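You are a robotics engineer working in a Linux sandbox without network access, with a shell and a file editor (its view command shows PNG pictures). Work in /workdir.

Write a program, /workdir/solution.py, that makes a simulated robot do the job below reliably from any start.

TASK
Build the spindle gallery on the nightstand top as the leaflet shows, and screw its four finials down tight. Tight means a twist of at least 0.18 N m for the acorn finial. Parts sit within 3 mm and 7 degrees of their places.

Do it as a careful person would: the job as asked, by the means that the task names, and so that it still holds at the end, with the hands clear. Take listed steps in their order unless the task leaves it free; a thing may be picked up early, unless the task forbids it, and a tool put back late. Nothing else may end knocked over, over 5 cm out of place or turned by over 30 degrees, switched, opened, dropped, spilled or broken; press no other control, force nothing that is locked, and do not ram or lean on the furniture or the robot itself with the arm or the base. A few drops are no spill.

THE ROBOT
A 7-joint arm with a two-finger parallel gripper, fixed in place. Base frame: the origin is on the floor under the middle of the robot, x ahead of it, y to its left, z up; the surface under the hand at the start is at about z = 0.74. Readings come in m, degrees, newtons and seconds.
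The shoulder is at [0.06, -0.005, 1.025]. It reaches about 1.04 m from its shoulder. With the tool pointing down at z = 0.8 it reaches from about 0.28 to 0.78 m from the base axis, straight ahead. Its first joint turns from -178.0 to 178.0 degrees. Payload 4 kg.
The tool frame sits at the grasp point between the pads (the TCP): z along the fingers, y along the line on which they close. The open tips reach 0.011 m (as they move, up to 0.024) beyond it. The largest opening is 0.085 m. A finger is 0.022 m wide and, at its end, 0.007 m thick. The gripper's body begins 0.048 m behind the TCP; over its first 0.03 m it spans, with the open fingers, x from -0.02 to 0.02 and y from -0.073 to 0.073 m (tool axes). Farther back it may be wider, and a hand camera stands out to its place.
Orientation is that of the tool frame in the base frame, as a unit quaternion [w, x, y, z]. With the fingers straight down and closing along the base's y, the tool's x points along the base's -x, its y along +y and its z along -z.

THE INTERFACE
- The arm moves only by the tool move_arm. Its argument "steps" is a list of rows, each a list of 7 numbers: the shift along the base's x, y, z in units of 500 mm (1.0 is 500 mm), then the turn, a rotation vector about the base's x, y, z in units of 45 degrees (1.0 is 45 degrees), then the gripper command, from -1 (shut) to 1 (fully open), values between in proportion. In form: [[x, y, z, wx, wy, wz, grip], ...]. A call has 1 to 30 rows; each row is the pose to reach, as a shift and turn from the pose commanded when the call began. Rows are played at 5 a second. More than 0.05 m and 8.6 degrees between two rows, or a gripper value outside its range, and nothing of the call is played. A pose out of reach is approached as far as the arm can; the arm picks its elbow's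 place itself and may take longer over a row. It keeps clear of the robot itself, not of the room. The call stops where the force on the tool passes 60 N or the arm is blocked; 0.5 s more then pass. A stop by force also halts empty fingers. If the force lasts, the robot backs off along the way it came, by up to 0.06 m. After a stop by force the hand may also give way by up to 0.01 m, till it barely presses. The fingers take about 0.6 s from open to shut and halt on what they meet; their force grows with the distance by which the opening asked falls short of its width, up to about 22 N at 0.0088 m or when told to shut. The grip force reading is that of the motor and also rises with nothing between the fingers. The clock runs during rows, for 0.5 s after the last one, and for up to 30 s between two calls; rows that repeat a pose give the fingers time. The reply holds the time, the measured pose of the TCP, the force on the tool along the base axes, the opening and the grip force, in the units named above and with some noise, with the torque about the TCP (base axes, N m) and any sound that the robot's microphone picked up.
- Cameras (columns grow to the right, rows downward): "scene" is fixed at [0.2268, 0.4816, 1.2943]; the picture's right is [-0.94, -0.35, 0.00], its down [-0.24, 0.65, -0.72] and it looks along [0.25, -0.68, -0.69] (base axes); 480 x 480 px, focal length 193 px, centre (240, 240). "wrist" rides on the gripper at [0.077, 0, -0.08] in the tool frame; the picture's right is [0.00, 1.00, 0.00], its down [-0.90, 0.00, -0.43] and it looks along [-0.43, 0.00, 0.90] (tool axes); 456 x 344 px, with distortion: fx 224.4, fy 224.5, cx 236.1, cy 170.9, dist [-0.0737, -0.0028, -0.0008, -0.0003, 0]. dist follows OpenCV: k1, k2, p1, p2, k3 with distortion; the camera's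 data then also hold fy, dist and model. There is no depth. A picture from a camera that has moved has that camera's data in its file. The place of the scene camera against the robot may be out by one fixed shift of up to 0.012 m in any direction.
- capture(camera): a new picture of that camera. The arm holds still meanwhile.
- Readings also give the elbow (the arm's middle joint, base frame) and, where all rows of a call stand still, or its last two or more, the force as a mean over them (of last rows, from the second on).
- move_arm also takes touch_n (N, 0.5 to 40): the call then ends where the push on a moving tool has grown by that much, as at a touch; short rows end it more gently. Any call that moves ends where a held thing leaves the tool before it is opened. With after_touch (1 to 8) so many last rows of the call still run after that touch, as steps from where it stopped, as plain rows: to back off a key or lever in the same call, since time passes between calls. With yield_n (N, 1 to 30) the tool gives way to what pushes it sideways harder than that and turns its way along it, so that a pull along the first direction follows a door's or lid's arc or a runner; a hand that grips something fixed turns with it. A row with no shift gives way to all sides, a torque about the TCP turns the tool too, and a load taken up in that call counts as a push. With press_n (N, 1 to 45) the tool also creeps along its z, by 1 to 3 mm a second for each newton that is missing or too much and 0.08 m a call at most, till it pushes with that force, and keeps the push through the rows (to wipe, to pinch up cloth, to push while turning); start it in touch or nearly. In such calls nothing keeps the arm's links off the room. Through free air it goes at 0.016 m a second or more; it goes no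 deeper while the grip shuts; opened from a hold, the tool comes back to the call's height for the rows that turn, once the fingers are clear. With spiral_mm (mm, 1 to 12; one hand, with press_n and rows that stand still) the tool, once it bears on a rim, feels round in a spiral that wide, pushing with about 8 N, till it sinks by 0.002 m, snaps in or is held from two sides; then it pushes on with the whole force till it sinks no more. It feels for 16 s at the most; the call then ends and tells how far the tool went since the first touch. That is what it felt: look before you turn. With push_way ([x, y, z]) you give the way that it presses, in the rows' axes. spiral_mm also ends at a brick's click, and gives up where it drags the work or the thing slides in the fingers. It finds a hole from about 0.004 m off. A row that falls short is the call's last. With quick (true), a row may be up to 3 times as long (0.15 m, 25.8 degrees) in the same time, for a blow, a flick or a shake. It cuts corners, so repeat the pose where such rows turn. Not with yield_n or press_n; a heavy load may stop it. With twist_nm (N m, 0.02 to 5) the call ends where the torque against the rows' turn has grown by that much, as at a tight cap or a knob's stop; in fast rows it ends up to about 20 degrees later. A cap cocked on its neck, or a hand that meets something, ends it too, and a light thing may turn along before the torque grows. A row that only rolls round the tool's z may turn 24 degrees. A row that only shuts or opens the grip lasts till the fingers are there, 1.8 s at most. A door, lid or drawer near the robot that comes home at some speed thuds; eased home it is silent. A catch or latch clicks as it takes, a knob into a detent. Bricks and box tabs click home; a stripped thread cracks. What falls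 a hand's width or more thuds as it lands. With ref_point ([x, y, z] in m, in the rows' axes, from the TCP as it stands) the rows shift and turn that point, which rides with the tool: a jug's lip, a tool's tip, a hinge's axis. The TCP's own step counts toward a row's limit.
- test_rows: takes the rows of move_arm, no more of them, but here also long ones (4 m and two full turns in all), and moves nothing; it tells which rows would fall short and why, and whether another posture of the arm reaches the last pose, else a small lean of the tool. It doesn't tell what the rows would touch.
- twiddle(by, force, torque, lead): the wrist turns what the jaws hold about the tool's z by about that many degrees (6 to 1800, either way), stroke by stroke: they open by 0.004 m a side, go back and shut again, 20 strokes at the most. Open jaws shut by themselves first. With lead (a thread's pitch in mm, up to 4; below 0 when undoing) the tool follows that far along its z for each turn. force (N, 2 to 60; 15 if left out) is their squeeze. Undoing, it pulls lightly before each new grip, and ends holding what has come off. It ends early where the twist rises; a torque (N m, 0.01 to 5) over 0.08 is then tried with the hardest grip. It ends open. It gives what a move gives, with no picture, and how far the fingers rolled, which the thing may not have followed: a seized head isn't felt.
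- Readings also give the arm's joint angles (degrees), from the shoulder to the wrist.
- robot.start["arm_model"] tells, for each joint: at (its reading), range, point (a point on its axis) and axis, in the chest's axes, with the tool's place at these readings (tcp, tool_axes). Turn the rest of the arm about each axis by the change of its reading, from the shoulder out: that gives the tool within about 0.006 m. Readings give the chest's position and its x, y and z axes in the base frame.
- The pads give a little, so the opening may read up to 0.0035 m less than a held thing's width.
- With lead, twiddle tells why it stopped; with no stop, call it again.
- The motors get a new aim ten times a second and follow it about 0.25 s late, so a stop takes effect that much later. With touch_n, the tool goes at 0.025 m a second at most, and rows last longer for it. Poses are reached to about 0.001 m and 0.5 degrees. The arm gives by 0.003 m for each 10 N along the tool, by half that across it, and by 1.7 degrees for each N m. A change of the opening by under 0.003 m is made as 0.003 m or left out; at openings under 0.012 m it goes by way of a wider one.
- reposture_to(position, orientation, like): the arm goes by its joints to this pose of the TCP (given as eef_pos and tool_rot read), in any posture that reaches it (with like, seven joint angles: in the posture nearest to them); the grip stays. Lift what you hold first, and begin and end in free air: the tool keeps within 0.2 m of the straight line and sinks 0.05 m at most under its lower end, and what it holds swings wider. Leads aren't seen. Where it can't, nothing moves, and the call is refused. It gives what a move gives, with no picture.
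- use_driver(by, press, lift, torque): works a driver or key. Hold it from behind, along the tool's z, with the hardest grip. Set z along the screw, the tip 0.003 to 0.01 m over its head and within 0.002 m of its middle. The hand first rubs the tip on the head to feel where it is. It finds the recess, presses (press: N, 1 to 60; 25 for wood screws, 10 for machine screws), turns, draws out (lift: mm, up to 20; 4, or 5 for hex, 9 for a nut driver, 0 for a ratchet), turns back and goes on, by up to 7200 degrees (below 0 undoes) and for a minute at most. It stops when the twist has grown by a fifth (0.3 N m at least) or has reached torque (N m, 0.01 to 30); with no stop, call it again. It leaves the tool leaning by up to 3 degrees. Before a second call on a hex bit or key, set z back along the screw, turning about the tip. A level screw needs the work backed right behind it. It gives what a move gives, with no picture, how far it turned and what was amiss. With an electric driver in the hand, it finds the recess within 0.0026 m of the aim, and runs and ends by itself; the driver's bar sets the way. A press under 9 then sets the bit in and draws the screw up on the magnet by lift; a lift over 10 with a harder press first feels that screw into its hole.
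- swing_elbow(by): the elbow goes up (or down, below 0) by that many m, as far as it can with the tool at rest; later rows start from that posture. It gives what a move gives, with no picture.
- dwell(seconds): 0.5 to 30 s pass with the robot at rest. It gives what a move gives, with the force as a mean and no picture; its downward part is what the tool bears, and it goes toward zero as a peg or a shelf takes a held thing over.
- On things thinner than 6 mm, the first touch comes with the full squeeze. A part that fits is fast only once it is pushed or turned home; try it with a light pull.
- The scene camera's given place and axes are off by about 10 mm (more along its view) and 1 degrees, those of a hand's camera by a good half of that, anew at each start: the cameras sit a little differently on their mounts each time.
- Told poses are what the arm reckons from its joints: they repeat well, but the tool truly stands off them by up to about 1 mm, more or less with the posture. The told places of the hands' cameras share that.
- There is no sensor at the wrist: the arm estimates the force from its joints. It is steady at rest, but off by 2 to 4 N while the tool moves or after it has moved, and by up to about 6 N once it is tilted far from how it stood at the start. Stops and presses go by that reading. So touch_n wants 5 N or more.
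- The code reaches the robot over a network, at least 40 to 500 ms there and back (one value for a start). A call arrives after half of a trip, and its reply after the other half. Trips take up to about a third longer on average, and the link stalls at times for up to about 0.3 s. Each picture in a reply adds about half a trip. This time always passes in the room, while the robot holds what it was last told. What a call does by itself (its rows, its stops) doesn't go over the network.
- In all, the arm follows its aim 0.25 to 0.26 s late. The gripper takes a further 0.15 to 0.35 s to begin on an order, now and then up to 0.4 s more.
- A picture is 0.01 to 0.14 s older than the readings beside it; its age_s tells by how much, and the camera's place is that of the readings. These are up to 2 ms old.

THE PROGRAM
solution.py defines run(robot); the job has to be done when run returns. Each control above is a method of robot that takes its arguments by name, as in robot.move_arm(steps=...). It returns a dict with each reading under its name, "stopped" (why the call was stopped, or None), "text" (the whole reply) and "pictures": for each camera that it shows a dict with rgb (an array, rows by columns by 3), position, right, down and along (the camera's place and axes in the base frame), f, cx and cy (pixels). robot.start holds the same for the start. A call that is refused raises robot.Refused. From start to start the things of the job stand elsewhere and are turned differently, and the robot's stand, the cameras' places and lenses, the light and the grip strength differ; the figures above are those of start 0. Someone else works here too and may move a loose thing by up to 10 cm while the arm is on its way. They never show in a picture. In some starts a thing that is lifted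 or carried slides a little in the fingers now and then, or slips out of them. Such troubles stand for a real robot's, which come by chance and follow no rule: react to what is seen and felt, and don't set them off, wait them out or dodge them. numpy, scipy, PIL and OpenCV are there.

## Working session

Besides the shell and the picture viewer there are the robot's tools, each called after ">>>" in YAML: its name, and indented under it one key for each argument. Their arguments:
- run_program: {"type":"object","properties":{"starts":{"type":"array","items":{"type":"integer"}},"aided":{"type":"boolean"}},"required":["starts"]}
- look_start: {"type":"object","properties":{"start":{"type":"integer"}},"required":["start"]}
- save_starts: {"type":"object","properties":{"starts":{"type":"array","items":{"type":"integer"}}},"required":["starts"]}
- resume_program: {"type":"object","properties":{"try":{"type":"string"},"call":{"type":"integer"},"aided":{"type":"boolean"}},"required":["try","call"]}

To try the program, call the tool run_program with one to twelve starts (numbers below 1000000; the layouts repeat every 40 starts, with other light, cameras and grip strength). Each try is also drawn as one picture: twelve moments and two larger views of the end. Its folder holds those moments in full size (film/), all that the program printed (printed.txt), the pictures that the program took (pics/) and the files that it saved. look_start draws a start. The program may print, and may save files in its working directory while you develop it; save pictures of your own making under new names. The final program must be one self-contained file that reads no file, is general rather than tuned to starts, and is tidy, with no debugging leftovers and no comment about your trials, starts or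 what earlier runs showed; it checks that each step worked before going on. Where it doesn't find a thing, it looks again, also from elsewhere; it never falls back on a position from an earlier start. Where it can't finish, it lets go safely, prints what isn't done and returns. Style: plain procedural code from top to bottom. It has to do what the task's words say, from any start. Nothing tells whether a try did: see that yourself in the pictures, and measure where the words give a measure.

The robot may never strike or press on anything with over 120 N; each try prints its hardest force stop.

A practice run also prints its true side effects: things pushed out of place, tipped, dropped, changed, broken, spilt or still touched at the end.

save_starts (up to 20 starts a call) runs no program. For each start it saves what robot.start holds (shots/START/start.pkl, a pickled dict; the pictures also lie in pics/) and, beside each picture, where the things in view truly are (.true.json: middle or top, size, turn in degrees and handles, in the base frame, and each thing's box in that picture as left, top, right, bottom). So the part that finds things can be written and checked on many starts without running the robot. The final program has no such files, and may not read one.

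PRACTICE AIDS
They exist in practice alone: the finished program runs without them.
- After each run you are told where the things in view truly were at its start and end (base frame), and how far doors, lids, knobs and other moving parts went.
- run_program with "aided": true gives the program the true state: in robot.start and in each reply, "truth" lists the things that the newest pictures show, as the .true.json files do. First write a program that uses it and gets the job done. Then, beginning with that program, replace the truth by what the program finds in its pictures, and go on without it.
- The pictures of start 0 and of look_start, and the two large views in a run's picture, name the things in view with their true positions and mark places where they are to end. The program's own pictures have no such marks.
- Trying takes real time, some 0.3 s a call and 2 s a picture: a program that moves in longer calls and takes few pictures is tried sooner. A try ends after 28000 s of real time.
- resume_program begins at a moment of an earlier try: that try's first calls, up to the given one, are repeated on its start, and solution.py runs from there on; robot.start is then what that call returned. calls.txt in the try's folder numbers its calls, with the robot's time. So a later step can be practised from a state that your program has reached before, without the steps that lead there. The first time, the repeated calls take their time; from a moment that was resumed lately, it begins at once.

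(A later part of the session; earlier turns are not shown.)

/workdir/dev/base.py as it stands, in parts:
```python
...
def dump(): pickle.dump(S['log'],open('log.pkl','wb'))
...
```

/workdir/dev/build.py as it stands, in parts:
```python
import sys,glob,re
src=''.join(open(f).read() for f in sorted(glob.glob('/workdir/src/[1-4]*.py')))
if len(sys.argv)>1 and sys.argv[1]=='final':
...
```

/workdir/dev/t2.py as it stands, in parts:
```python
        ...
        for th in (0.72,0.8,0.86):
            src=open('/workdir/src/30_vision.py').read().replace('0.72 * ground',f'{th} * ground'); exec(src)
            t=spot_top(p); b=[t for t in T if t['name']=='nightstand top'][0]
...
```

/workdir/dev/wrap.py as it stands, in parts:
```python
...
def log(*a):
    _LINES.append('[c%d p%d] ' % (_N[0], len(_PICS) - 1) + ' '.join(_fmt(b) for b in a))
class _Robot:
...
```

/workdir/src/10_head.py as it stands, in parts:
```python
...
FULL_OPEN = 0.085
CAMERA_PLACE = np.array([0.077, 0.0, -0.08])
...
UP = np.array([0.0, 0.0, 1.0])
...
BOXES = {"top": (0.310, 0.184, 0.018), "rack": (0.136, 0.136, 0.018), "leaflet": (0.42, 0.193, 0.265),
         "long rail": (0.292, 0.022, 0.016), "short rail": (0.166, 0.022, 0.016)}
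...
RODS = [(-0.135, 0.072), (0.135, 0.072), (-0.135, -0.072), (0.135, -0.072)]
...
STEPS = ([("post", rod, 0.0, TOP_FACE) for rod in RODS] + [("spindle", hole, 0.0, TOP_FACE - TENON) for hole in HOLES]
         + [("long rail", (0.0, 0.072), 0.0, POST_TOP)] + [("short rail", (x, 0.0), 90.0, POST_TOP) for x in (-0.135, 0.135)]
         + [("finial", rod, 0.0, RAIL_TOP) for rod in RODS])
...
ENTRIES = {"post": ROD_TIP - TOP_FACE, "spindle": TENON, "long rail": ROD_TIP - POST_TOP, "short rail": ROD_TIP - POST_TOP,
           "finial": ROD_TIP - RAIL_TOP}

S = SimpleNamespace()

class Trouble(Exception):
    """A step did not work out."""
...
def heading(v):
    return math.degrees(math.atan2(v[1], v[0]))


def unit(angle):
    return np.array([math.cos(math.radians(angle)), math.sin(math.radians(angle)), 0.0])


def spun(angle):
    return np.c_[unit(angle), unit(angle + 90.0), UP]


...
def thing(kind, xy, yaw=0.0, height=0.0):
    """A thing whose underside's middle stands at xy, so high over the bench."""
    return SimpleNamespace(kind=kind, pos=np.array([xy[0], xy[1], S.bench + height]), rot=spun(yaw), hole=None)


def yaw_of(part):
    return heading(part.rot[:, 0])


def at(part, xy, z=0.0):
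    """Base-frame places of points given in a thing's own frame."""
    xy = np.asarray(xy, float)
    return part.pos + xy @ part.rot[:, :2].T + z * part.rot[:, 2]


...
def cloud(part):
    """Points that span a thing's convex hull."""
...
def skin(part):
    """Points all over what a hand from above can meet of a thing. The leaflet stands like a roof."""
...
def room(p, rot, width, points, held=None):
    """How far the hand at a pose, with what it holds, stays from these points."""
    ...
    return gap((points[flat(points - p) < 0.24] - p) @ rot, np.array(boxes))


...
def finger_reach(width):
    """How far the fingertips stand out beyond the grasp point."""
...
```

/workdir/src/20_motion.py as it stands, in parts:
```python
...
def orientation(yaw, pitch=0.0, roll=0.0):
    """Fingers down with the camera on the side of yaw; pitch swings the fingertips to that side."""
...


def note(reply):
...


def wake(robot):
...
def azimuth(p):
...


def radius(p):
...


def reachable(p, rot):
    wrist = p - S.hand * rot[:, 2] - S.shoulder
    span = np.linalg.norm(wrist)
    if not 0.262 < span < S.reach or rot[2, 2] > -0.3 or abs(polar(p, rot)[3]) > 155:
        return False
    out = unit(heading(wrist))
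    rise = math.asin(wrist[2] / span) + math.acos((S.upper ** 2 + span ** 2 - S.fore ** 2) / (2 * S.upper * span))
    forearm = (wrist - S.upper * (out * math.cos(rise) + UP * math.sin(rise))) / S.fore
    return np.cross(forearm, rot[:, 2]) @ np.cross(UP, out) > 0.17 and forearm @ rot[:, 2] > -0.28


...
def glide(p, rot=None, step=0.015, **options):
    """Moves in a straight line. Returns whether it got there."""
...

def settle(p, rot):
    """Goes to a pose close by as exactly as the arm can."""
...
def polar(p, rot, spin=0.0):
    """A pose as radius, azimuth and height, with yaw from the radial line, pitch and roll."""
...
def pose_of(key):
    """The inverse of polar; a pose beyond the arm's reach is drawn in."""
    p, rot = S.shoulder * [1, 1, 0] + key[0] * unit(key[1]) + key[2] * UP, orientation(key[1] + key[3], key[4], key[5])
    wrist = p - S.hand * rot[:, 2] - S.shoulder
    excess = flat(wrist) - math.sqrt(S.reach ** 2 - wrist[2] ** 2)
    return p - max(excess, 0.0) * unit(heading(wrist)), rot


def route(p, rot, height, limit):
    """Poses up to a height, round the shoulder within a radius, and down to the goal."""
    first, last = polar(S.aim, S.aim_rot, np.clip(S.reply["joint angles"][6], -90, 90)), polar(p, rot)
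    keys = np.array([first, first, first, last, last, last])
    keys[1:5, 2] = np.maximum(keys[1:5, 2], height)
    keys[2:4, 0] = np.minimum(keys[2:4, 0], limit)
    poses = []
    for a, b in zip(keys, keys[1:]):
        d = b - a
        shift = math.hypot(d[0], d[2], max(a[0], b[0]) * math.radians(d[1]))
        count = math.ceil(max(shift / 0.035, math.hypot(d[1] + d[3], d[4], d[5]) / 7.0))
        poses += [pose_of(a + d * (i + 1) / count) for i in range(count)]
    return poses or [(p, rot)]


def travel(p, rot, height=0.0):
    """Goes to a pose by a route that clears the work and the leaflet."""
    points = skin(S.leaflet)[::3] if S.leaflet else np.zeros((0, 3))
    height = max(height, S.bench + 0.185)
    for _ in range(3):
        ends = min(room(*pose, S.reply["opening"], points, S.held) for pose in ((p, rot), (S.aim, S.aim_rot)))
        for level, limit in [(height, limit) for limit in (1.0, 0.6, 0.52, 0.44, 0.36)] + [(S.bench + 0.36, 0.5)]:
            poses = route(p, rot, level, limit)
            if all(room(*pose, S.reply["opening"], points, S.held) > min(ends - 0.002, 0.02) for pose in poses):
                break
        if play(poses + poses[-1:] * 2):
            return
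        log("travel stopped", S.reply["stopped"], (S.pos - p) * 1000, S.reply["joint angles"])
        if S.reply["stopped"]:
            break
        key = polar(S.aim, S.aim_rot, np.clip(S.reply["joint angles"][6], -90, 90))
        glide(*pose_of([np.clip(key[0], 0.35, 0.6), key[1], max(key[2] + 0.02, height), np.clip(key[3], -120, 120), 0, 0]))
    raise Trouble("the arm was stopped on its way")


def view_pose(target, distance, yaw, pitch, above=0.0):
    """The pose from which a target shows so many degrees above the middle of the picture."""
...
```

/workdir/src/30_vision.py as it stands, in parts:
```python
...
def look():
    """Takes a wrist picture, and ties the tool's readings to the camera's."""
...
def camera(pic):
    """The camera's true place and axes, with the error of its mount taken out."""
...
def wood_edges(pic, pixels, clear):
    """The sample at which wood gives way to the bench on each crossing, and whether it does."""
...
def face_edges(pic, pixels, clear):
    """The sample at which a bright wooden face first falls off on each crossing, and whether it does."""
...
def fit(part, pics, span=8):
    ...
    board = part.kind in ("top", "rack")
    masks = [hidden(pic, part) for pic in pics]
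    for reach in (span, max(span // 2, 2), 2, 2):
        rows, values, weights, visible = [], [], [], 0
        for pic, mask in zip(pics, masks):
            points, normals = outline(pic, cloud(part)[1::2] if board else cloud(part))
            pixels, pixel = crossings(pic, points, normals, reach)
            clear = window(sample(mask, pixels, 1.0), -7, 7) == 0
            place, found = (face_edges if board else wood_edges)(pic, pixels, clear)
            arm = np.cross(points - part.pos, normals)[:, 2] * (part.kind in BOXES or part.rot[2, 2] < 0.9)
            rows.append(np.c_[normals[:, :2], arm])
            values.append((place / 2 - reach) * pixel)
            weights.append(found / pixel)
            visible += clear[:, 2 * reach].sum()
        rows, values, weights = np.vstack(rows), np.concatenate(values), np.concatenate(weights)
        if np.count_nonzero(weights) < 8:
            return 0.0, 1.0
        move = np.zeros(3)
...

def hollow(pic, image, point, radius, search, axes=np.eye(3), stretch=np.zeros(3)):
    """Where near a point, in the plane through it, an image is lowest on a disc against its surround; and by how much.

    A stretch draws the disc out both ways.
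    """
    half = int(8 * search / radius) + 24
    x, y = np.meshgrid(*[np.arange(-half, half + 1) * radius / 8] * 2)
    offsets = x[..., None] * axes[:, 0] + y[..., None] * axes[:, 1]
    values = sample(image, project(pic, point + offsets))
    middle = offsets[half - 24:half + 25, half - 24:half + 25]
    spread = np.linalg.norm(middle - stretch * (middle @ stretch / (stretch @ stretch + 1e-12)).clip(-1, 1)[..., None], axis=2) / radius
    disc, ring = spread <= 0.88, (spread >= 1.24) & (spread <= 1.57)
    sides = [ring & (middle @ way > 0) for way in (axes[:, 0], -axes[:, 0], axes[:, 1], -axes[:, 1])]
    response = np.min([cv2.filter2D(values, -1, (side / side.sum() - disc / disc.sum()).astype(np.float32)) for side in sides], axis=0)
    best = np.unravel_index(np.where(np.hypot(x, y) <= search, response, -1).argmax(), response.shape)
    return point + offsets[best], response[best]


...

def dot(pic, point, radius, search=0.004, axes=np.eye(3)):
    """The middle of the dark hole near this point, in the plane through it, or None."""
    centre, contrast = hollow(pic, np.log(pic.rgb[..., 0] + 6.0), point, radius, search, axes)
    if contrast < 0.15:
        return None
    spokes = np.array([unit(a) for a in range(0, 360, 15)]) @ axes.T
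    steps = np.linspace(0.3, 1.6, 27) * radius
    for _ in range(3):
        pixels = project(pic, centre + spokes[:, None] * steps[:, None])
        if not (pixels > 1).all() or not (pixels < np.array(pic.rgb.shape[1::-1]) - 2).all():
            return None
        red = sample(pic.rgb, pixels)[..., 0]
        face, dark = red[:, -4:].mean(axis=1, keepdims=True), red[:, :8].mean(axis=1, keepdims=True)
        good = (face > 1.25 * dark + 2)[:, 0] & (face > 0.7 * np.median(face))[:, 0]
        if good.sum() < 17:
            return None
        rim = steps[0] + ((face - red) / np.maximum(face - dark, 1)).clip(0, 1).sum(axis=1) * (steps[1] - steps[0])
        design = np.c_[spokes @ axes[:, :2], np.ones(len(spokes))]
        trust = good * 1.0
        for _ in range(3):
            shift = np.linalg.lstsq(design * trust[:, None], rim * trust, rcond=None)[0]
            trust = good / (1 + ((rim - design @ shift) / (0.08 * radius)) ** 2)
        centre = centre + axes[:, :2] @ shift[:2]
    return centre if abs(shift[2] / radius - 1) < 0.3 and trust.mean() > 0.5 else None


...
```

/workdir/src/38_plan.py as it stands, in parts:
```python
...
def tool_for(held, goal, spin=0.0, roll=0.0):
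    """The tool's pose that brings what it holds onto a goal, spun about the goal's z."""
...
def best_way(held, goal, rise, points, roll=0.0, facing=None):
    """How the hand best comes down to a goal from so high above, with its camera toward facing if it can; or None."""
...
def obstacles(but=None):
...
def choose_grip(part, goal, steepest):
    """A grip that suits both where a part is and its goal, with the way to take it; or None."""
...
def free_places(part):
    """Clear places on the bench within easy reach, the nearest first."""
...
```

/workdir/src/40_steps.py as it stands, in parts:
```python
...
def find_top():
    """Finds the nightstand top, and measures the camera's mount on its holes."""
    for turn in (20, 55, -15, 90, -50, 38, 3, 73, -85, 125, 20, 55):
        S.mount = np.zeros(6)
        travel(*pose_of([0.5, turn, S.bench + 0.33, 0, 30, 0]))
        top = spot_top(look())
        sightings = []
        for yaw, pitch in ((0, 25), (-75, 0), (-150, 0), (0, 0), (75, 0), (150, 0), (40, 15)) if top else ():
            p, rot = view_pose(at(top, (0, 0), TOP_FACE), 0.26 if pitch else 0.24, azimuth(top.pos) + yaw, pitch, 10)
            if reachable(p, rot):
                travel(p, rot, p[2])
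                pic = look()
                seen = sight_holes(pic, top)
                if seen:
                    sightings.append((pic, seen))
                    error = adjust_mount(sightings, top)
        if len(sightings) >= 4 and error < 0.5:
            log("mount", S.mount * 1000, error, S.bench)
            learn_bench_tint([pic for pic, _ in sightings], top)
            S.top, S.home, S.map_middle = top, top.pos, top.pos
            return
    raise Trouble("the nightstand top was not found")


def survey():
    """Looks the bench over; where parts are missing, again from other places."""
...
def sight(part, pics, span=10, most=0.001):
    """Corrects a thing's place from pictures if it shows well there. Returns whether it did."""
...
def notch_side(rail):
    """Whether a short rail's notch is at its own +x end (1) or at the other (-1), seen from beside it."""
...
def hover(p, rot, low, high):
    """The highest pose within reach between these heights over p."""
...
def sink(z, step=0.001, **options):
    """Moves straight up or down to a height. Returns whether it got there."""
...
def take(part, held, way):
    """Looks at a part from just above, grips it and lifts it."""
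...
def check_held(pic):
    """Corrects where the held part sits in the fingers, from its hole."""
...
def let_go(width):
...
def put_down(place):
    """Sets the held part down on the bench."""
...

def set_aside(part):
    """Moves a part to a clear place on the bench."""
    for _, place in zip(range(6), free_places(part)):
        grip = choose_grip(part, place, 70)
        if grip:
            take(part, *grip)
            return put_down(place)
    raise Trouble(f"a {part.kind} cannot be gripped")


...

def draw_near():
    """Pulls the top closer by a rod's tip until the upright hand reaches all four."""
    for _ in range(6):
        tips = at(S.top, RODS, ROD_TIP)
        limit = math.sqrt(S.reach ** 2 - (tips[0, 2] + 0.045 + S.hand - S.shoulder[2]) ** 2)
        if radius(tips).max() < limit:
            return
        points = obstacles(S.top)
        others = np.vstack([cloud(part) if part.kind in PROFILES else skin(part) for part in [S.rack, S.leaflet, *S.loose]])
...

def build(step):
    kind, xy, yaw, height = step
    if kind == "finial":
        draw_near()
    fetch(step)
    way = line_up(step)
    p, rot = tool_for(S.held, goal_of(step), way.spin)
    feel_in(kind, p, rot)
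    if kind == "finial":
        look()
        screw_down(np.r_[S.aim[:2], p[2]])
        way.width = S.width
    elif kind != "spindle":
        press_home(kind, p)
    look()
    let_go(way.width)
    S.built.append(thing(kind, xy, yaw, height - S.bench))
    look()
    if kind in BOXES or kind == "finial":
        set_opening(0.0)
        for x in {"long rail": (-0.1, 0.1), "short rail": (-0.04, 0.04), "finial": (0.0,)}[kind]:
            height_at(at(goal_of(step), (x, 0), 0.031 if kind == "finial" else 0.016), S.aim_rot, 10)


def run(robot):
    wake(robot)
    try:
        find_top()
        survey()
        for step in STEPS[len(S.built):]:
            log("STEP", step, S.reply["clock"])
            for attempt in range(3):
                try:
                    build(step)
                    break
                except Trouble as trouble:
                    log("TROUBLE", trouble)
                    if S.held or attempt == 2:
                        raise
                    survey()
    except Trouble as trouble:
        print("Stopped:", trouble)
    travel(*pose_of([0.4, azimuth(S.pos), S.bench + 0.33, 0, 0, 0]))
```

```bash
cd /workdir && python3 - <<'EOF'
def sub(f,a,b,n=1):
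    s=open('/workdir/src/'+f).read(); assert s.count(a)>=1,(f,a); open('/workdir/src/'+f,'w').write(s.replace(a,b,n))
old=open('dev/src_v1/30_vision.py').read(); s=open('src/30_vision.py').read()
s=s[:s.index('def hollow(')]+old[old.index('def dot(pic'):old.index('    spokes = np.array')]+s[s.index('    spokes = np.array'):]
open('src/30_vision.py','w').write(s)
sub('30_vision.py','''            place, found = (face_edges if board else wood_edges)(pic, pixels, clear)
''','''            place, found = wood_edges(pic, pixels, clear)
            if board:
                side_shows = ((camera(pic)[0] - points) * normals).sum(axis=1) > 0.004
                rim, seen = face_edges(pic, pixels, clear)
                place, found = np.where(side_shows, rim, place), np.where(side_shows, 0.4 * seen, found)
''')
sub('20_motion.py','math.sqrt(S.reach ** 2 - wrist[2] ** 2)','math.sqrt((S.reach - 0.0002) ** 2 - wrist[2] ** 2)')
sub('20_motion.py','''    poses = []
    for a, b in zip(keys''','''    for key in keys[1:5]:
        while np.abs(key[4:]).max() > 3 and not reachable(*pose_of(key)):
            key[4:] *= 0.9
    poses = []
    for a, b in zip(keys''')
sub('20_motion.py','abs(polar(p, rot)[3]) > 155','abs(polar(p, rot)[3]) > 160')

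s=open('src/40_steps.py').read()
i,j=s.index('def set_aside'),s.index('def draw_near')
s=s[:i]+'''def set_aside(part, goal):
    """Moves a part to a clear place on the bench from which it can be taken to its goal."""
    S.loose = [other for other in S.loose if other is not part]
    for _, place in zip(range(30), free_places(part)):
        grip = choose_grip(place, goal, STEEPEST[part.kind]) and choose_grip(part, place, 70)
        if grip:
            take(part, *grip)
            return put_down(place)
    raise Trouble(f"a {part.kind} cannot be gripped")


def goal_of(step):
    kind, xy, yaw, height = step
    return thing(kind, at(S.top, xy), yaw_of(S.top) + yaw, height)


def fetch(step):
    """Picks up a part for a step."""
    kind = step[0]
    for _ in range(3):
        parts = sorted((part for part in S.loose if part.kind == kind), key=lambda part: radius(part.pos))
        if not parts:
            raise Trouble(f"no {kind} is to be found")
        for part in parts:
            if kind == "short rail" and notch_side(part) < 0:
                part.rot = spun(180) @ part.rot
            grip = choose_grip(part, goal_of(step), STEEPEST[kind])
            if grip:
                return take(part, *grip)
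        set_aside(parts[0], goal_of(step))
    raise Trouble(f"no grip suits a {kind}")


# ---------------------------------------------------------------- building

PROBES = [(0.0, 0.0)] + [tuple(size * unit(a)[:2]) for size, count in ((0.0012, 6), (0.0023, 10)) for a in np.arange(count) * 360 / count]


def line_up(step):
    """Brings the held part over the top and measures the top from there. Returns the way down to the part's place."""
    kind, xy, entry = step[0], step[1], ENTRIES[step[0]]
    outward = yaw_of(S.top) + heading(np.sign(xy)) if xy in RODS else None
    way = best_way(S.held, goal_of(step), entry + 0.012, obstacles(), facing=outward)
    if way is None:
        raise Trouble(f"a {kind}'s place is out of reach")
    over, rot = hover(*tool_for(S.held, goal_of(step), way.spin), entry + 0.012, entry + 0.03)
    eye = (over + rot @ CAMERA_PLACE - S.top.pos) @ S.top.rot
    inset = {"long rail": (0.003, 0.04), "short rail": (0.04, 0.003)}.get(kind, (0.002, 0.002))
    corner = at(S.top, np.sign(eye[:2]) * (np.array(BOXES["top"][:2]) / 2 - inset))
    views = [over, np.r_[(corner - rot @ CAMERA_PLACE)[:2], max(over[2], S.bench + 0.15)]]
    pics = []
    for view in views if kind == "spindle" else views[::-1]:
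        if view is over or reachable(view, rot) and room(view, rot, S.reply["opening"], obstacles(), S.held) > 0.01:
            travel(view, rot)
            pics.append(look())
            if sight(S.top, pics, most=0.0006):
                check_held(pics[-1])
                glide(np.r_[over[:2], S.aim[2]], rot)
                return way
    raise Trouble("the nightstand top is not where it was")


def feel_in(kind, p, rot):
    """Feels for the rod or the hole round p until the held part goes on.

    The part may have slid down in the fingers, so where the way in is short, a touch well beside it tells the rim's height.
    """
    rim, drop = p[2] + ENTRIES[kind], 0.003 if kind == "finial" else 0.004
    for probe in [(0.0, 0.0), (0.0, 0.0065)] * (ENTRIES[kind] < 0.02) + PROBES:
        settle(np.r_[p[:2] + rot[:2, :2] @ probe, S.aim[2]], rot)
        sink(rim - (0.0095 if ENTRIES[kind] < 0.02 else 0.006), touch_n=6)
        log("probe", np.array(probe) * 1000, (S.pos - p - ENTRIES[kind] * UP) * 1000, S.reply["stopped"], S.reply["wrist_force"])
        if S.pos[2] < rim - drop:
            return
        rim = max(rim, S.pos[2])
        sink(max(rim + 0.003, S.pos[2] + 0.009), 0.005)
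    raise Trouble(f"a {kind} does not go on")


def press_home(kind, p):
    """Slides the held part down its rods to the seat at p; where a rail catches, works it on with small shifts."""
    sink(p[2] + 0.008, 0.003, touch_n=8)
    middle = S.aim
    for shift in PROBES[:7:2] if kind in BOXES else PROBES[:1]:
        glide(np.r_[middle[:2] + 0.6 * np.array(shift), S.aim[2]])
        sink(p[2] - 0.007, touch_n=14 if kind in BOXES else 7)
        log("seated", (S.pos - p) * 1000, S.reply["stopped"], S.reply["wrist_force"])
        if S.pos[2] < p[2] + 0.0018:
            return
        sink(S.aim[2] + 0.002)


def too_high(step):
    """Presses on the part of a step with the fingertips. Returns how far it stands above its seat; below zero if it is not there."""
    goal = goal_of(step)
    S.width = 0.012 if goal.kind == "post" else 0.0
    excesses = []
    for x in {"long rail": (-0.1, 0.1), "short rail": (-0.04, 0.04)}.get(goal.kind, (0.0,)):
        point = at(goal, (x, 0.0), cloud(goal)[:, 2].max() - goal.pos[2])
        for pitch in range(0, 41, 5):
            rot = orientation(azimuth(point), pitch)
            p = point - rot @ [-0.008 * (pitch > 0), 0.0, finger_reach(S.width) - 0.0012]
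            if reachable(p + 0.04 * UP, rot):
                break
        travel(p + 0.04 * UP, rot, p[2] + 0.04)
        sink(p[2] + 0.008, 0.004, touch_n=8) and sink(p[2] - 0.008, touch_n=10 if goal.kind in BOXES else 6)
        excesses.append(S.pos[2] - p[2])
        log("height", excesses[-1] * 1000, S.reply["stopped"], S.reply["wrist_force"])
        sink(S.aim[2] + 0.02, 0.01)
    return max(excesses, key=abs)


def screw_down(seat):
    """Turns the finial on its rod until the twist has twice in a row risen to tight."""
    S.held, risen = None, False
    for _ in range(7):
        note(S.robot.twiddle(by=900, force=15, torque=0.25, lead=1.0))
        S.aim, S.aim_rot, S.width = S.pos, S.rot, S.reply["opening"]
        log("twiddle", (S.pos - seat) * 1000, S.reply["stopped"], S.reply["joint angles"][6], S.reply["fingers rolled"], S.reply["strokes"])
        before, risen = risen, "torque" in (S.reply["stopped"] or "")
        if before and risen and S.reply["fingers rolled"] < 120:
            return
        if S.reply["stopped"]:
            settle(seat, S.aim_rot)
    raise Trouble("a finial does not come tight")


'''+s[j:s.index('def build(step)')]+'''def build(step):
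    kind, xy, yaw, height = step
    if kind == "finial":
        draw_near()
    fetch(step)
    way = line_up(step)
    p, rot = tool_for(S.held, goal_of(step), way.spin)
    feel_in(kind, p, rot)
    if kind == "finial":
        screw_down(np.r_[S.aim[:2], p[2]])
        way.width = S.width
    elif kind != "spindle":
        press_home(kind, p)
    let_go(way.width)
    S.built.append(thing(kind, xy, yaw, height - S.bench))
    if abs(too_high(step)) > 0.0025:
        log("TROUBLE height")


'''+s[s.index('def run(robot)'):]
open('src/40_steps.py','w').write(s)
sub('10_head.py','S = SimpleNamespace()','''STEEPEST = {"post": 45, "spindle": 45, "long rail": 15, "short rail": 15, "finial": 0}

S = SimpleNamespace()''')
sub('20_motion.py','''def travel(p, rot, height=0.0):
    """Goes to a pose by a route that clears the work and the leaflet."""
    points = skin(S.leaflet)[::3] if S.leaflet else np.zeros((0, 3))
    height = max(height, S.bench + 0.185)
''','''def travel(p, rot, height=None):
    """Goes to a pose by a route that clears the work and the leaflet."""
    points = skin(S.leaflet)[::3] if S.leaflet else np.zeros((0, 3))
    height = height or S.bench + 0.185
''')
sub('40_steps.py','travel(p, rot, p[2])\n','travel(p, rot, max(p[2], S.bench + 0.185))\n')
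EOF
cat > dev/drop.py <<'EOF'

def run(robot):
    import random
    robot=_Robot(robot); wake(robot); find_top(); survey()
    rng=random.Random(int(S.top.pos[0]*1e5))
    for step in (STEPS[0],STEPS[1],STEPS[4],STEPS[5]):
        build(step)
    truth=[]
    for step in (STEPS[2],STEPS[6],STEPS[9],STEPS[12],STEPS[13+rng.randrange(3)],STEPS[16],STEPS[19]):
        try:
            kind=step[0]; part=min((p for p in S.loose if p.kind==kind),key=lambda p:radius(p.pos))
            take(part,*choose_grip(part,goal_of(step),45))
            way=best_way(S.held,goal_of(step),0.03,obstacles())
            poses=route(*hover(*tool_for(S.held,goal_of(step),way.spin),ENTRIES[kind]+0.012,ENTRIES[kind]+0.03),S.bench+0.185,1.0)[:30]
            k=rng.randrange(0,len(poses)); poses=poses[:k+4]
            rows=[[*((p-S.aim)/0.5),*(Rotation.from_matrix(rot@S.aim_rot.T).as_rotvec(degrees=True)/45),-1 if i<k else -0.2] for i,(p,rot) in enumerate(poses)]
            S.held=None; S.width=0.034
            note(S.robot.move_arm(steps=np.array(rows).tolist())); S.aim,S.aim_rot=S.pos,S.rot
            log('DROP',kind,k,len(poses),poses[k][0]*1000,S.pos*1000)
        except Exception as e: log('fail',repr(e))
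    S.width=FULL_OPEN
    keys=[[0.52,azimuth(S.top.pos)+t,S.bench+0.33,0,32,0] for t in range(50,-76,-25)]+[[0.36,azimuth(S.top.pos)+t,S.bench+0.31,0,12,0] for t in range(-70,36,35)]
    log('SURVEY')
    for key in keys:
        travel(*pose_of(key),key[2]); look()
    log('CLOSE')
    for c in (at(S.top,(0.07,0)),at(S.top,(-0.07,0)),S.rack.pos):
        for yaw in (-90,0,90):
            p,rot=view_pose(c,0.25,azimuth(c)+yaw,10,10)
            if reachable(p,rot): travel(p,rot); look()
    open('log.txt', 'w').write('\n'.join(_LINES) + '\n')
    pickle.dump(_PICS, open('pics.pkl', 'wb'))
EOF
python3 dev/build.py dev/drop.py
```

```text
1263 lines
```

>>> run_program:
  starts: [9,13,14,15,16,17]
  aided: true

```text
start 9: the program crashed; ended at 139 s after 78 calls; force stops 0; side effects: none; picture: runs/021_start9/film.png
truly, at the start (base frame, m): nightstand top middle [0.479, 0.21, 0.787], turned -97.0 degrees; corner post middle [0.403, -0.32, 0.765], turned -31.0 degrees; corner post middle [0.355, -0.186, 0.765], turned 169.0 degrees; corner post middle [0.501, 0.015, 0.765], turned 99.0 degrees; corner post middle [0.372, -0.143, 0.765], turned 171.0 degrees; turned spindle middle [0.345, 0.43, 0.783], turned -90.0 degrees; turned spindle middle [0.39, 0.475, 0.783], turned -90.0 degrees; turned spindle middle [0.39, 0.43, 0.783], turned -90.0 degrees; turned spindle middle [0.435, 0.52, 0.783], turned -90.0 degrees; turned spindle middle [0.435, 0.475, 0.783], turned -90.0 degrees; turned spindle middle [0.435, 0.43, 0.783], turned -90.0 degrees; long rail middle [0.303, 0.242, 0.748], turned 101.0 degrees; short rail middle [0.353, 0.0, 0.748], turned -4.0 degrees; short rail middle [0.574, -0.123, 0.748], turned -14.0 degrees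; acorn finial middle [0.619, -0.212, 0.755], turned -59.0 degrees; acorn finial middle [0.4, -0.213, 0.755], turned -75.0 degrees
truly, at the end (base frame, m): nightstand top middle [0.479, 0.21, 0.787], turned -97.0 degrees; corner post middle [0.403, -0.32, 0.765], turned -31.0 degrees; corner post middle [0.355, -0.186, 0.765], turned 169.0 degrees; corner post middle [0.501, 0.015, 0.765], turned 99.0 degrees; corner post middle [0.372, -0.143, 0.765], turned 171.0 degrees; turned spindle middle [0.345, 0.52, 0.783], turned -90.0 degrees; turned spindle middle [0.345, 0.475, 0.783], turned -90.0 degrees; turned spindle middle [0.345, 0.43, 0.783], turned -90.0 degrees; turned spindle middle [0.39, 0.52, 0.783], turned -90.0 degrees; turned spindle middle [0.39, 0.475, 0.783], turned -90.0 degrees; turned spindle middle [0.39, 0.43, 0.783], turned -90.0 degrees; turned spindle middle [0.435, 0.52, 0.783], turned -90.0 degrees; turned spindle middle [0.435, 0.475, 0.783], turned -90.0 degrees; turned spindle middle [0.435, 0.43, 0.783], turned -90.0 degrees; long rail middle [0.303, 0.242, 0.748], turned 101.0 degrees; short rail middle [0.353, 0.0, 0.748], turned -4.0 degrees
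Traceback (most recent call last):
  File "solution.py", line 1238, in run
    build(step)
    ~~~~~^^^^^^
  File "solution.py", line 1149, in build
    fetch(step)
    ~~~~~^^^^^^
  File "solution.py", line 1001, in fetch
    raise Trouble(f"no {kind} is to be found")
<run_path>.Trouble: no post is to be found

start 13: the program crashed; ended at 111 s after 54 calls; force stops 0; side effects: gal top is still touched; picture: runs/021_start13/film.png
truly, at the start (base frame, m): nightstand top middle [0.479, 0.173, 0.787], turned -105.0 degrees; corner post middle [0.394, -0.119, 0.765], turned 13.0 degrees; corner post middle [0.441, -0.051, 0.765], turned -173.0 degrees; corner post middle [0.549, -0.297, 0.765], turned -11.0 degrees; corner post middle [0.303, -0.3, 0.765], turned -44.0 degrees; turned spindle middle [0.345, 0.52, 0.783], turned -90.0 degrees; turned spindle middle [0.345, 0.475, 0.783], turned -90.0 degrees; turned spindle middle [0.345, 0.43, 0.783], turned -90.0 degrees; turned spindle middle [0.39, 0.52, 0.783], turned -90.0 degrees; turned spindle middle [0.39, 0.475, 0.783], turned -90.0 degrees; turned spindle middle [0.39, 0.43, 0.783], turned -90.0 degrees; turned spindle middle [0.435, 0.52, 0.783], turned -90.0 degrees; turned spindle middle [0.435, 0.475, 0.783], turned -90.0 degrees; turned spindle middle [0.435, 0.43, 0.783], turned -90.0 degrees; long rail middle [0.289, 0.205, 0.748], turned -89.0 degrees; short rail middle [0.627, -0.098, 0.748], turned -7.0 degrees
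truly, at the end (base frame, m): nightstand top middle [0.479, 0.173, 0.787], turned -105.0 degrees; corner post middle [0.584, 0.285, 0.783], turned 77.0 degrees; corner post middle [0.441, -0.051, 0.765], turned -173.0 degrees; corner post middle [0.549, -0.297, 0.765], turned -11.0 degrees; corner post middle [0.303, -0.3, 0.765], turned -44.0 degrees; turned spindle middle [0.345, 0.52, 0.783], turned -90.0 degrees; turned spindle middle [0.345, 0.475, 0.783], turned -90.0 degrees; turned spindle middle [0.345, 0.43, 0.783], turned -90.0 degrees; turned spindle middle [0.39, 0.52, 0.783], turned -90.0 degrees; turned spindle middle [0.39, 0.475, 0.783], turned -90.0 degrees; turned spindle middle [0.39, 0.43, 0.783], turned -90.0 degrees; turned spindle middle [0.435, 0.52, 0.783], turned -90.0 degrees; turned spindle middle [0.435, 0.475, 0.783], turned -90.0 degrees; turned spindle middle [0.435, 0.43, 0.783], turned -90.0 degrees; long rail middle [0.289, 0.205, 0.748], turned -89.0 degrees; short rail middle [0.627, -0.098, 0.748], turned -7.0 degrees
Traceback (most recent call last):
  File "solution.py", line 1238, in run
    build(step)
    ~~~~~^^^^^^
  File "solution.py", line 1157, in build
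    press_home(kind, p)
    ~~~~~~~~~~^^^^^^^^^
  File "solution.py", line 1060, in press_home
    sink(p[2] + 0.008, 0.003, touch_n=8)
    ~~~~^^^^^^^^^^^^^^^^^^^^^^^^^^^^^^^^
  File "solution.py", line 918, in sink
    return glide(np.r_[S.aim[:2], z], step=step, **options)
  File "solution.py", line 238, in glide
    return play([(S.aim + (p - S.aim) * (i + 1) / count, between(S.aim_rot, rot, (i + 1) / count)) for i in range(count)], **options)
  File "solution.py", line 222, in play
    raise Trouble(f"a {kind} slipped out of the fingers")
<run_path>.Trouble: a post slipped out of the fingers

start 14: the program crashed; ended at 44 s after 24 calls; force stops 0; side effects: none; picture: runs/021_start14/film.png
truly, at the start (base frame, m): nightstand top middle [0.525, 0.216, 0.787], turned -82.0 degrees; corner post middle [0.405, -0.251, 0.765], turned -21.0 degrees; corner post middle [0.37, -0.189, 0.765], turned 144.0 degrees; corner post middle [0.712, -0.164, 0.765], turned 13.0 degrees; corner post middle [0.611, -0.012, 0.765], turned 20.0 degrees; turned spindle middle [0.395, 0.52, 0.783], turned -90.0 degrees; turned spindle middle [0.395, 0.475, 0.783], turned -90.0 degrees; turned spindle middle [0.395, 0.43, 0.783], turned -90.0 degrees; turned spindle middle [0.44, 0.52, 0.783], turned -90.0 degrees; turned spindle middle [0.44, 0.475, 0.783], turned -90.0 degrees; turned spindle middle [0.44, 0.43, 0.783], turned -90.0 degrees; turned spindle middle [0.485, 0.52, 0.783], turned -90.0 degrees; turned spindle middle [0.485, 0.475, 0.783], turned -90.0 degrees; turned spindle middle [0.485, 0.43, 0.783], turned -90.0 degrees; long rail middle [0.353, 0.25, 0.748], turned 103.0 degrees; short rail middle [0.456, -0.008, 0.748], turned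 9.0 degrees
truly, at the end (base frame, m): nightstand top middle [0.525, 0.216, 0.787], turned -82.0 degrees; corner post middle [0.405, -0.251, 0.765], turned -21.0 degrees; corner post middle [0.37, -0.189, 0.765], turned 144.0 degrees; corner post middle [0.712, -0.164, 0.765], turned 13.0 degrees; corner post middle [0.611, -0.012, 0.765], turned 20.0 degrees; turned spindle middle [0.395, 0.52, 0.783], turned -90.0 degrees; turned spindle middle [0.395, 0.475, 0.783], turned -90.0 degrees; turned spindle middle [0.395, 0.43, 0.783], turned -90.0 degrees; turned spindle middle [0.44, 0.52, 0.783], turned -90.0 degrees; turned spindle middle [0.44, 0.475, 0.783], turned -90.0 degrees; turned spindle middle [0.44, 0.43, 0.783], turned -90.0 degrees; turned spindle middle [0.485, 0.52, 0.783], turned -90.0 degrees; turned spindle middle [0.485, 0.475, 0.783], turned -90.0 degrees; turned spindle middle [0.485, 0.43, 0.783], turned -90.0 degrees; long rail middle [0.353, 0.25, 0.748], turned 103.0 degrees; short rail middle [0.456, -0.008, 0.748], turned 9.0 degrees
Traceback (most recent call last):
  File "solution.py", line 1235, in run
    robot=_Robot(robot); wake(robot); find_top(); survey()
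                                                  ~~~~~~^^
  File "solution.py", line 860, in survey
    travel(*pose_of(key), key[2])
    ~~~~~~^^^^^^^^^^^^^^^^^^^^^^^
  File "solution.py", line 304, in travel
    raise Trouble("the arm was stopped on its way")
<run_path>.Trouble: the arm was stopped on its way

start 15: the program ran to its end; ended at 465 s after 276 calls; force stops 0; side effects: gal spindle1 on the floor; picture: runs/021_start15/film.png
truly, at the start (base frame, m): nightstand top middle [0.539, 0.276, 0.787], turned -75.0 degrees; corner post middle [0.478, -0.165, 0.765], turned -72.0 degrees; corner post middle [0.359, -0.191, 0.765], turned -170.0 degrees; corner post middle [0.424, 0.05, 0.765], turned -37.0 degrees; corner post middle [0.722, -0.004, 0.765], turned -79.0 degrees; turned spindle middle [0.395, 0.57, 0.783], turned -90.0 degrees; turned spindle middle [0.395, 0.525, 0.783], turned -90.0 degrees; turned spindle middle [0.395, 0.48, 0.783], turned -90.0 degrees; turned spindle middle [0.44, 0.57, 0.783], turned -90.0 degrees; turned spindle middle [0.44, 0.525, 0.783], turned -90.0 degrees; turned spindle middle [0.44, 0.48, 0.783], turned -90.0 degrees; turned spindle middle [0.485, 0.57, 0.783], turned -90.0 degrees; turned spindle middle [0.485, 0.525, 0.783], turned -90.0 degrees; turned spindle middle [0.485, 0.48, 0.783], turned -90.0 degrees; long rail middle [0.348, 0.071, 0.748], turned 77.0 degrees; short rail middle [0.584, 0.034, 0.748], turned 0.0 degrees
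truly, at the end (base frame, m): nightstand top middle [0.54, 0.276, 0.787], turned -75.0 degrees; corner post middle [0.618, -0.014, 0.75], turned 172.0 degrees; corner post middle [0.574, 0.425, 0.783], turned -53.0 degrees; corner post middle [0.645, 0.164, 0.783], turned -82.0 degrees; corner post middle [0.722, -0.004, 0.765], turned -79.0 degrees; turned spindle middle [0.395, 0.57, 0.783], turned -90.0 degrees; turned spindle middle [0.586, 0.381, 0.783], turned -75.0 degrees; turned spindle middle [0.44, 0.57, 0.783], turned -90.0 degrees; turned spindle middle [0.403, 0.543, 0.765], turned 85.0 degrees; turned spindle middle [0.598, 0.338, 0.783], turned -84.0 degrees; turned spindle middle [0.485, 0.57, 0.783], turned -90.0 degrees; turned spindle middle [0.485, 0.525, 0.783], turned -90.0 degrees; turned spindle middle [0.555, 0.466, 0.747], turned 132.0 degrees; long rail middle [0.574, 0.274, 0.766], turned 108.0 degrees; short rail middle [0.584, 0.034, 0.748], turned 0.0 degrees; short rail middle [0.523, -0.051, 0.748], turned -20.0 degrees

start 16: the program ran to its end; ended at 473 s after 250 calls; force stops 0; side effects: none; picture: runs/021_start16/film.png
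truly, at the start (base frame, m): nightstand top middle [0.457, 0.23, 0.787], turned -90.0 degrees; corner post middle [0.305, -0.014, 0.765], turned -113.0 degrees; corner post middle [0.321, -0.068, 0.765], turned -51.0 degrees; corner post middle [0.382, -0.099, 0.765], turned 29.0 degrees; corner post middle [0.46, -0.08, 0.765], turned 141.0 degrees; turned spindle middle [0.345, 0.57, 0.783], turned -90.0 degrees; turned spindle middle [0.345, 0.525, 0.783], turned -90.0 degrees; turned spindle middle [0.345, 0.48, 0.783], turned -90.0 degrees; turned spindle middle [0.39, 0.57, 0.783], turned -90.0 degrees; turned spindle middle [0.39, 0.525, 0.783], turned -90.0 degrees; turned spindle middle [0.39, 0.48, 0.783], turned -90.0 degrees; turned spindle middle [0.435, 0.57, 0.783], turned -90.0 degrees; turned spindle middle [0.435, 0.525, 0.783], turned -90.0 degrees; turned spindle middle [0.435, 0.48, 0.783], turned -90.0 degrees; long rail middle [0.306, 0.276, 0.748], turned -89.0 degrees; short rail middle [0.473, 0.031, 0.748], turned -4.0 degrees
truly, at the end (base frame, m): nightstand top middle [0.457, 0.23, 0.787], turned -90.0 degrees; corner post middle [0.53, 0.365, 0.783], turned 28.0 degrees; corner post middle [0.391, 0.352, 0.783], turned 94.0 degrees; corner post middle [0.46, -0.08, 0.765], turned 141.0 degrees; turned spindle middle [0.345, 0.57, 0.783], turned -90.0 degrees; turned spindle middle [0.53, 0.32, 0.783], turned -89.0 degrees; turned spindle middle [0.39, 0.57, 0.783], turned -90.0 degrees; turned spindle middle [0.434, 0.052, 0.747], turned 86.0 degrees; turned spindle middle [0.529, 0.274, 0.783], turned -100.0 degrees; turned spindle middle [0.435, 0.57, 0.783], turned -90.0 degrees; turned spindle middle [0.435, 0.525, 0.783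], turned -90.0 degrees; turned spindle middle [0.512, 0.357, 0.765], turned -131.0 degrees; long rail middle [0.306, 0.276, 0.748], turned -89.0 degrees; short rail middle [0.473, 0.031, 0.748], turned -4.0 degrees; short rail middle [0.478, -0.025, 0.748], turned -1.0 degrees; acorn finial middle [0.53, 0.365, 0.845], turned -14.0 degrees

start 17: the program ran to its end; ended at 496 s after 276 calls; force stops 0; side effects: none; picture: runs/021_start17/film.png
truly, at the start (base frame, m): nightstand top middle [0.301, 0.527, 0.787], turned 144.0 degrees; corner post middle [0.556, 0.172, 0.765], turned -100.0 degrees; corner post middle [0.515, 0.118, 0.765], turned -73.0 degrees; corner post middle [0.563, 0.418, 0.765], turned -121.0 degrees; corner post middle [0.617, 0.174, 0.765], turned -27.0 degrees; turned spindle middle [-0.018, 0.647, 0.783], turned -45.0 degrees; turned spindle middle [0.014, 0.615, 0.783], turned -45.0 degrees; turned spindle middle [0.046, 0.583, 0.783], turned -45.0 degrees; turned spindle middle [0.014, 0.679, 0.783], turned -45.0 degrees; turned spindle middle [0.046, 0.647, 0.783], turned -45.0 degrees; turned spindle middle [0.078, 0.615, 0.783], turned -45.0 degrees; turned spindle middle [0.046, 0.711, 0.783], turned -45.0 degrees; turned spindle middle [0.078, 0.679, 0.783], turned -45.0 degrees; turned spindle middle [0.109, 0.647, 0.783], turned -45.0 degrees; long rail middle [0.252, 0.329, 0.748], turned -47.0 degrees; short rail middle [0.417, 0.34, 0.748], turned 36.0 degrees
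truly, at the end (base frame, m): nightstand top middle [0.302, 0.527, 0.787], turned 144.0 degrees; corner post middle [0.15, 0.548, 0.783], turned 65.0 degrees; corner post middle [0.369, 0.389, 0.783], turned -161.0 degrees; corner post middle [0.563, 0.418, 0.765], turned -121.0 degrees; corner post middle [0.506, 0.446, 0.765], turned 21.0 degrees; turned spindle middle [-0.018, 0.647, 0.783], turned -45.0 degrees; turned spindle middle [0.234, 0.491, 0.765], turned 43.0 degrees; turned spindle middle [0.332, 0.416, 0.783], turned -30.0 degrees; turned spindle middle [0.014, 0.679, 0.783], turned -45.0 degrees; turned spindle middle [0.396, 0.428, 0.783], turned -80.0 degrees; turned spindle middle [0.296, 0.442, 0.783], turned -41.0 degrees; turned spindle middle [0.046, 0.711, 0.783], turned -45.0 degrees; turned spindle middle [0.078, 0.679, 0.783], turned -45.0 degrees; turned spindle middle [0.162, 0.702, 0.747], turned -124.0 degrees; long rail middle [0.252, 0.329, 0.748], turned -47.0 degrees; short rail middle [0.417, 0.34, 0.748], turned 36.0 degrees
```

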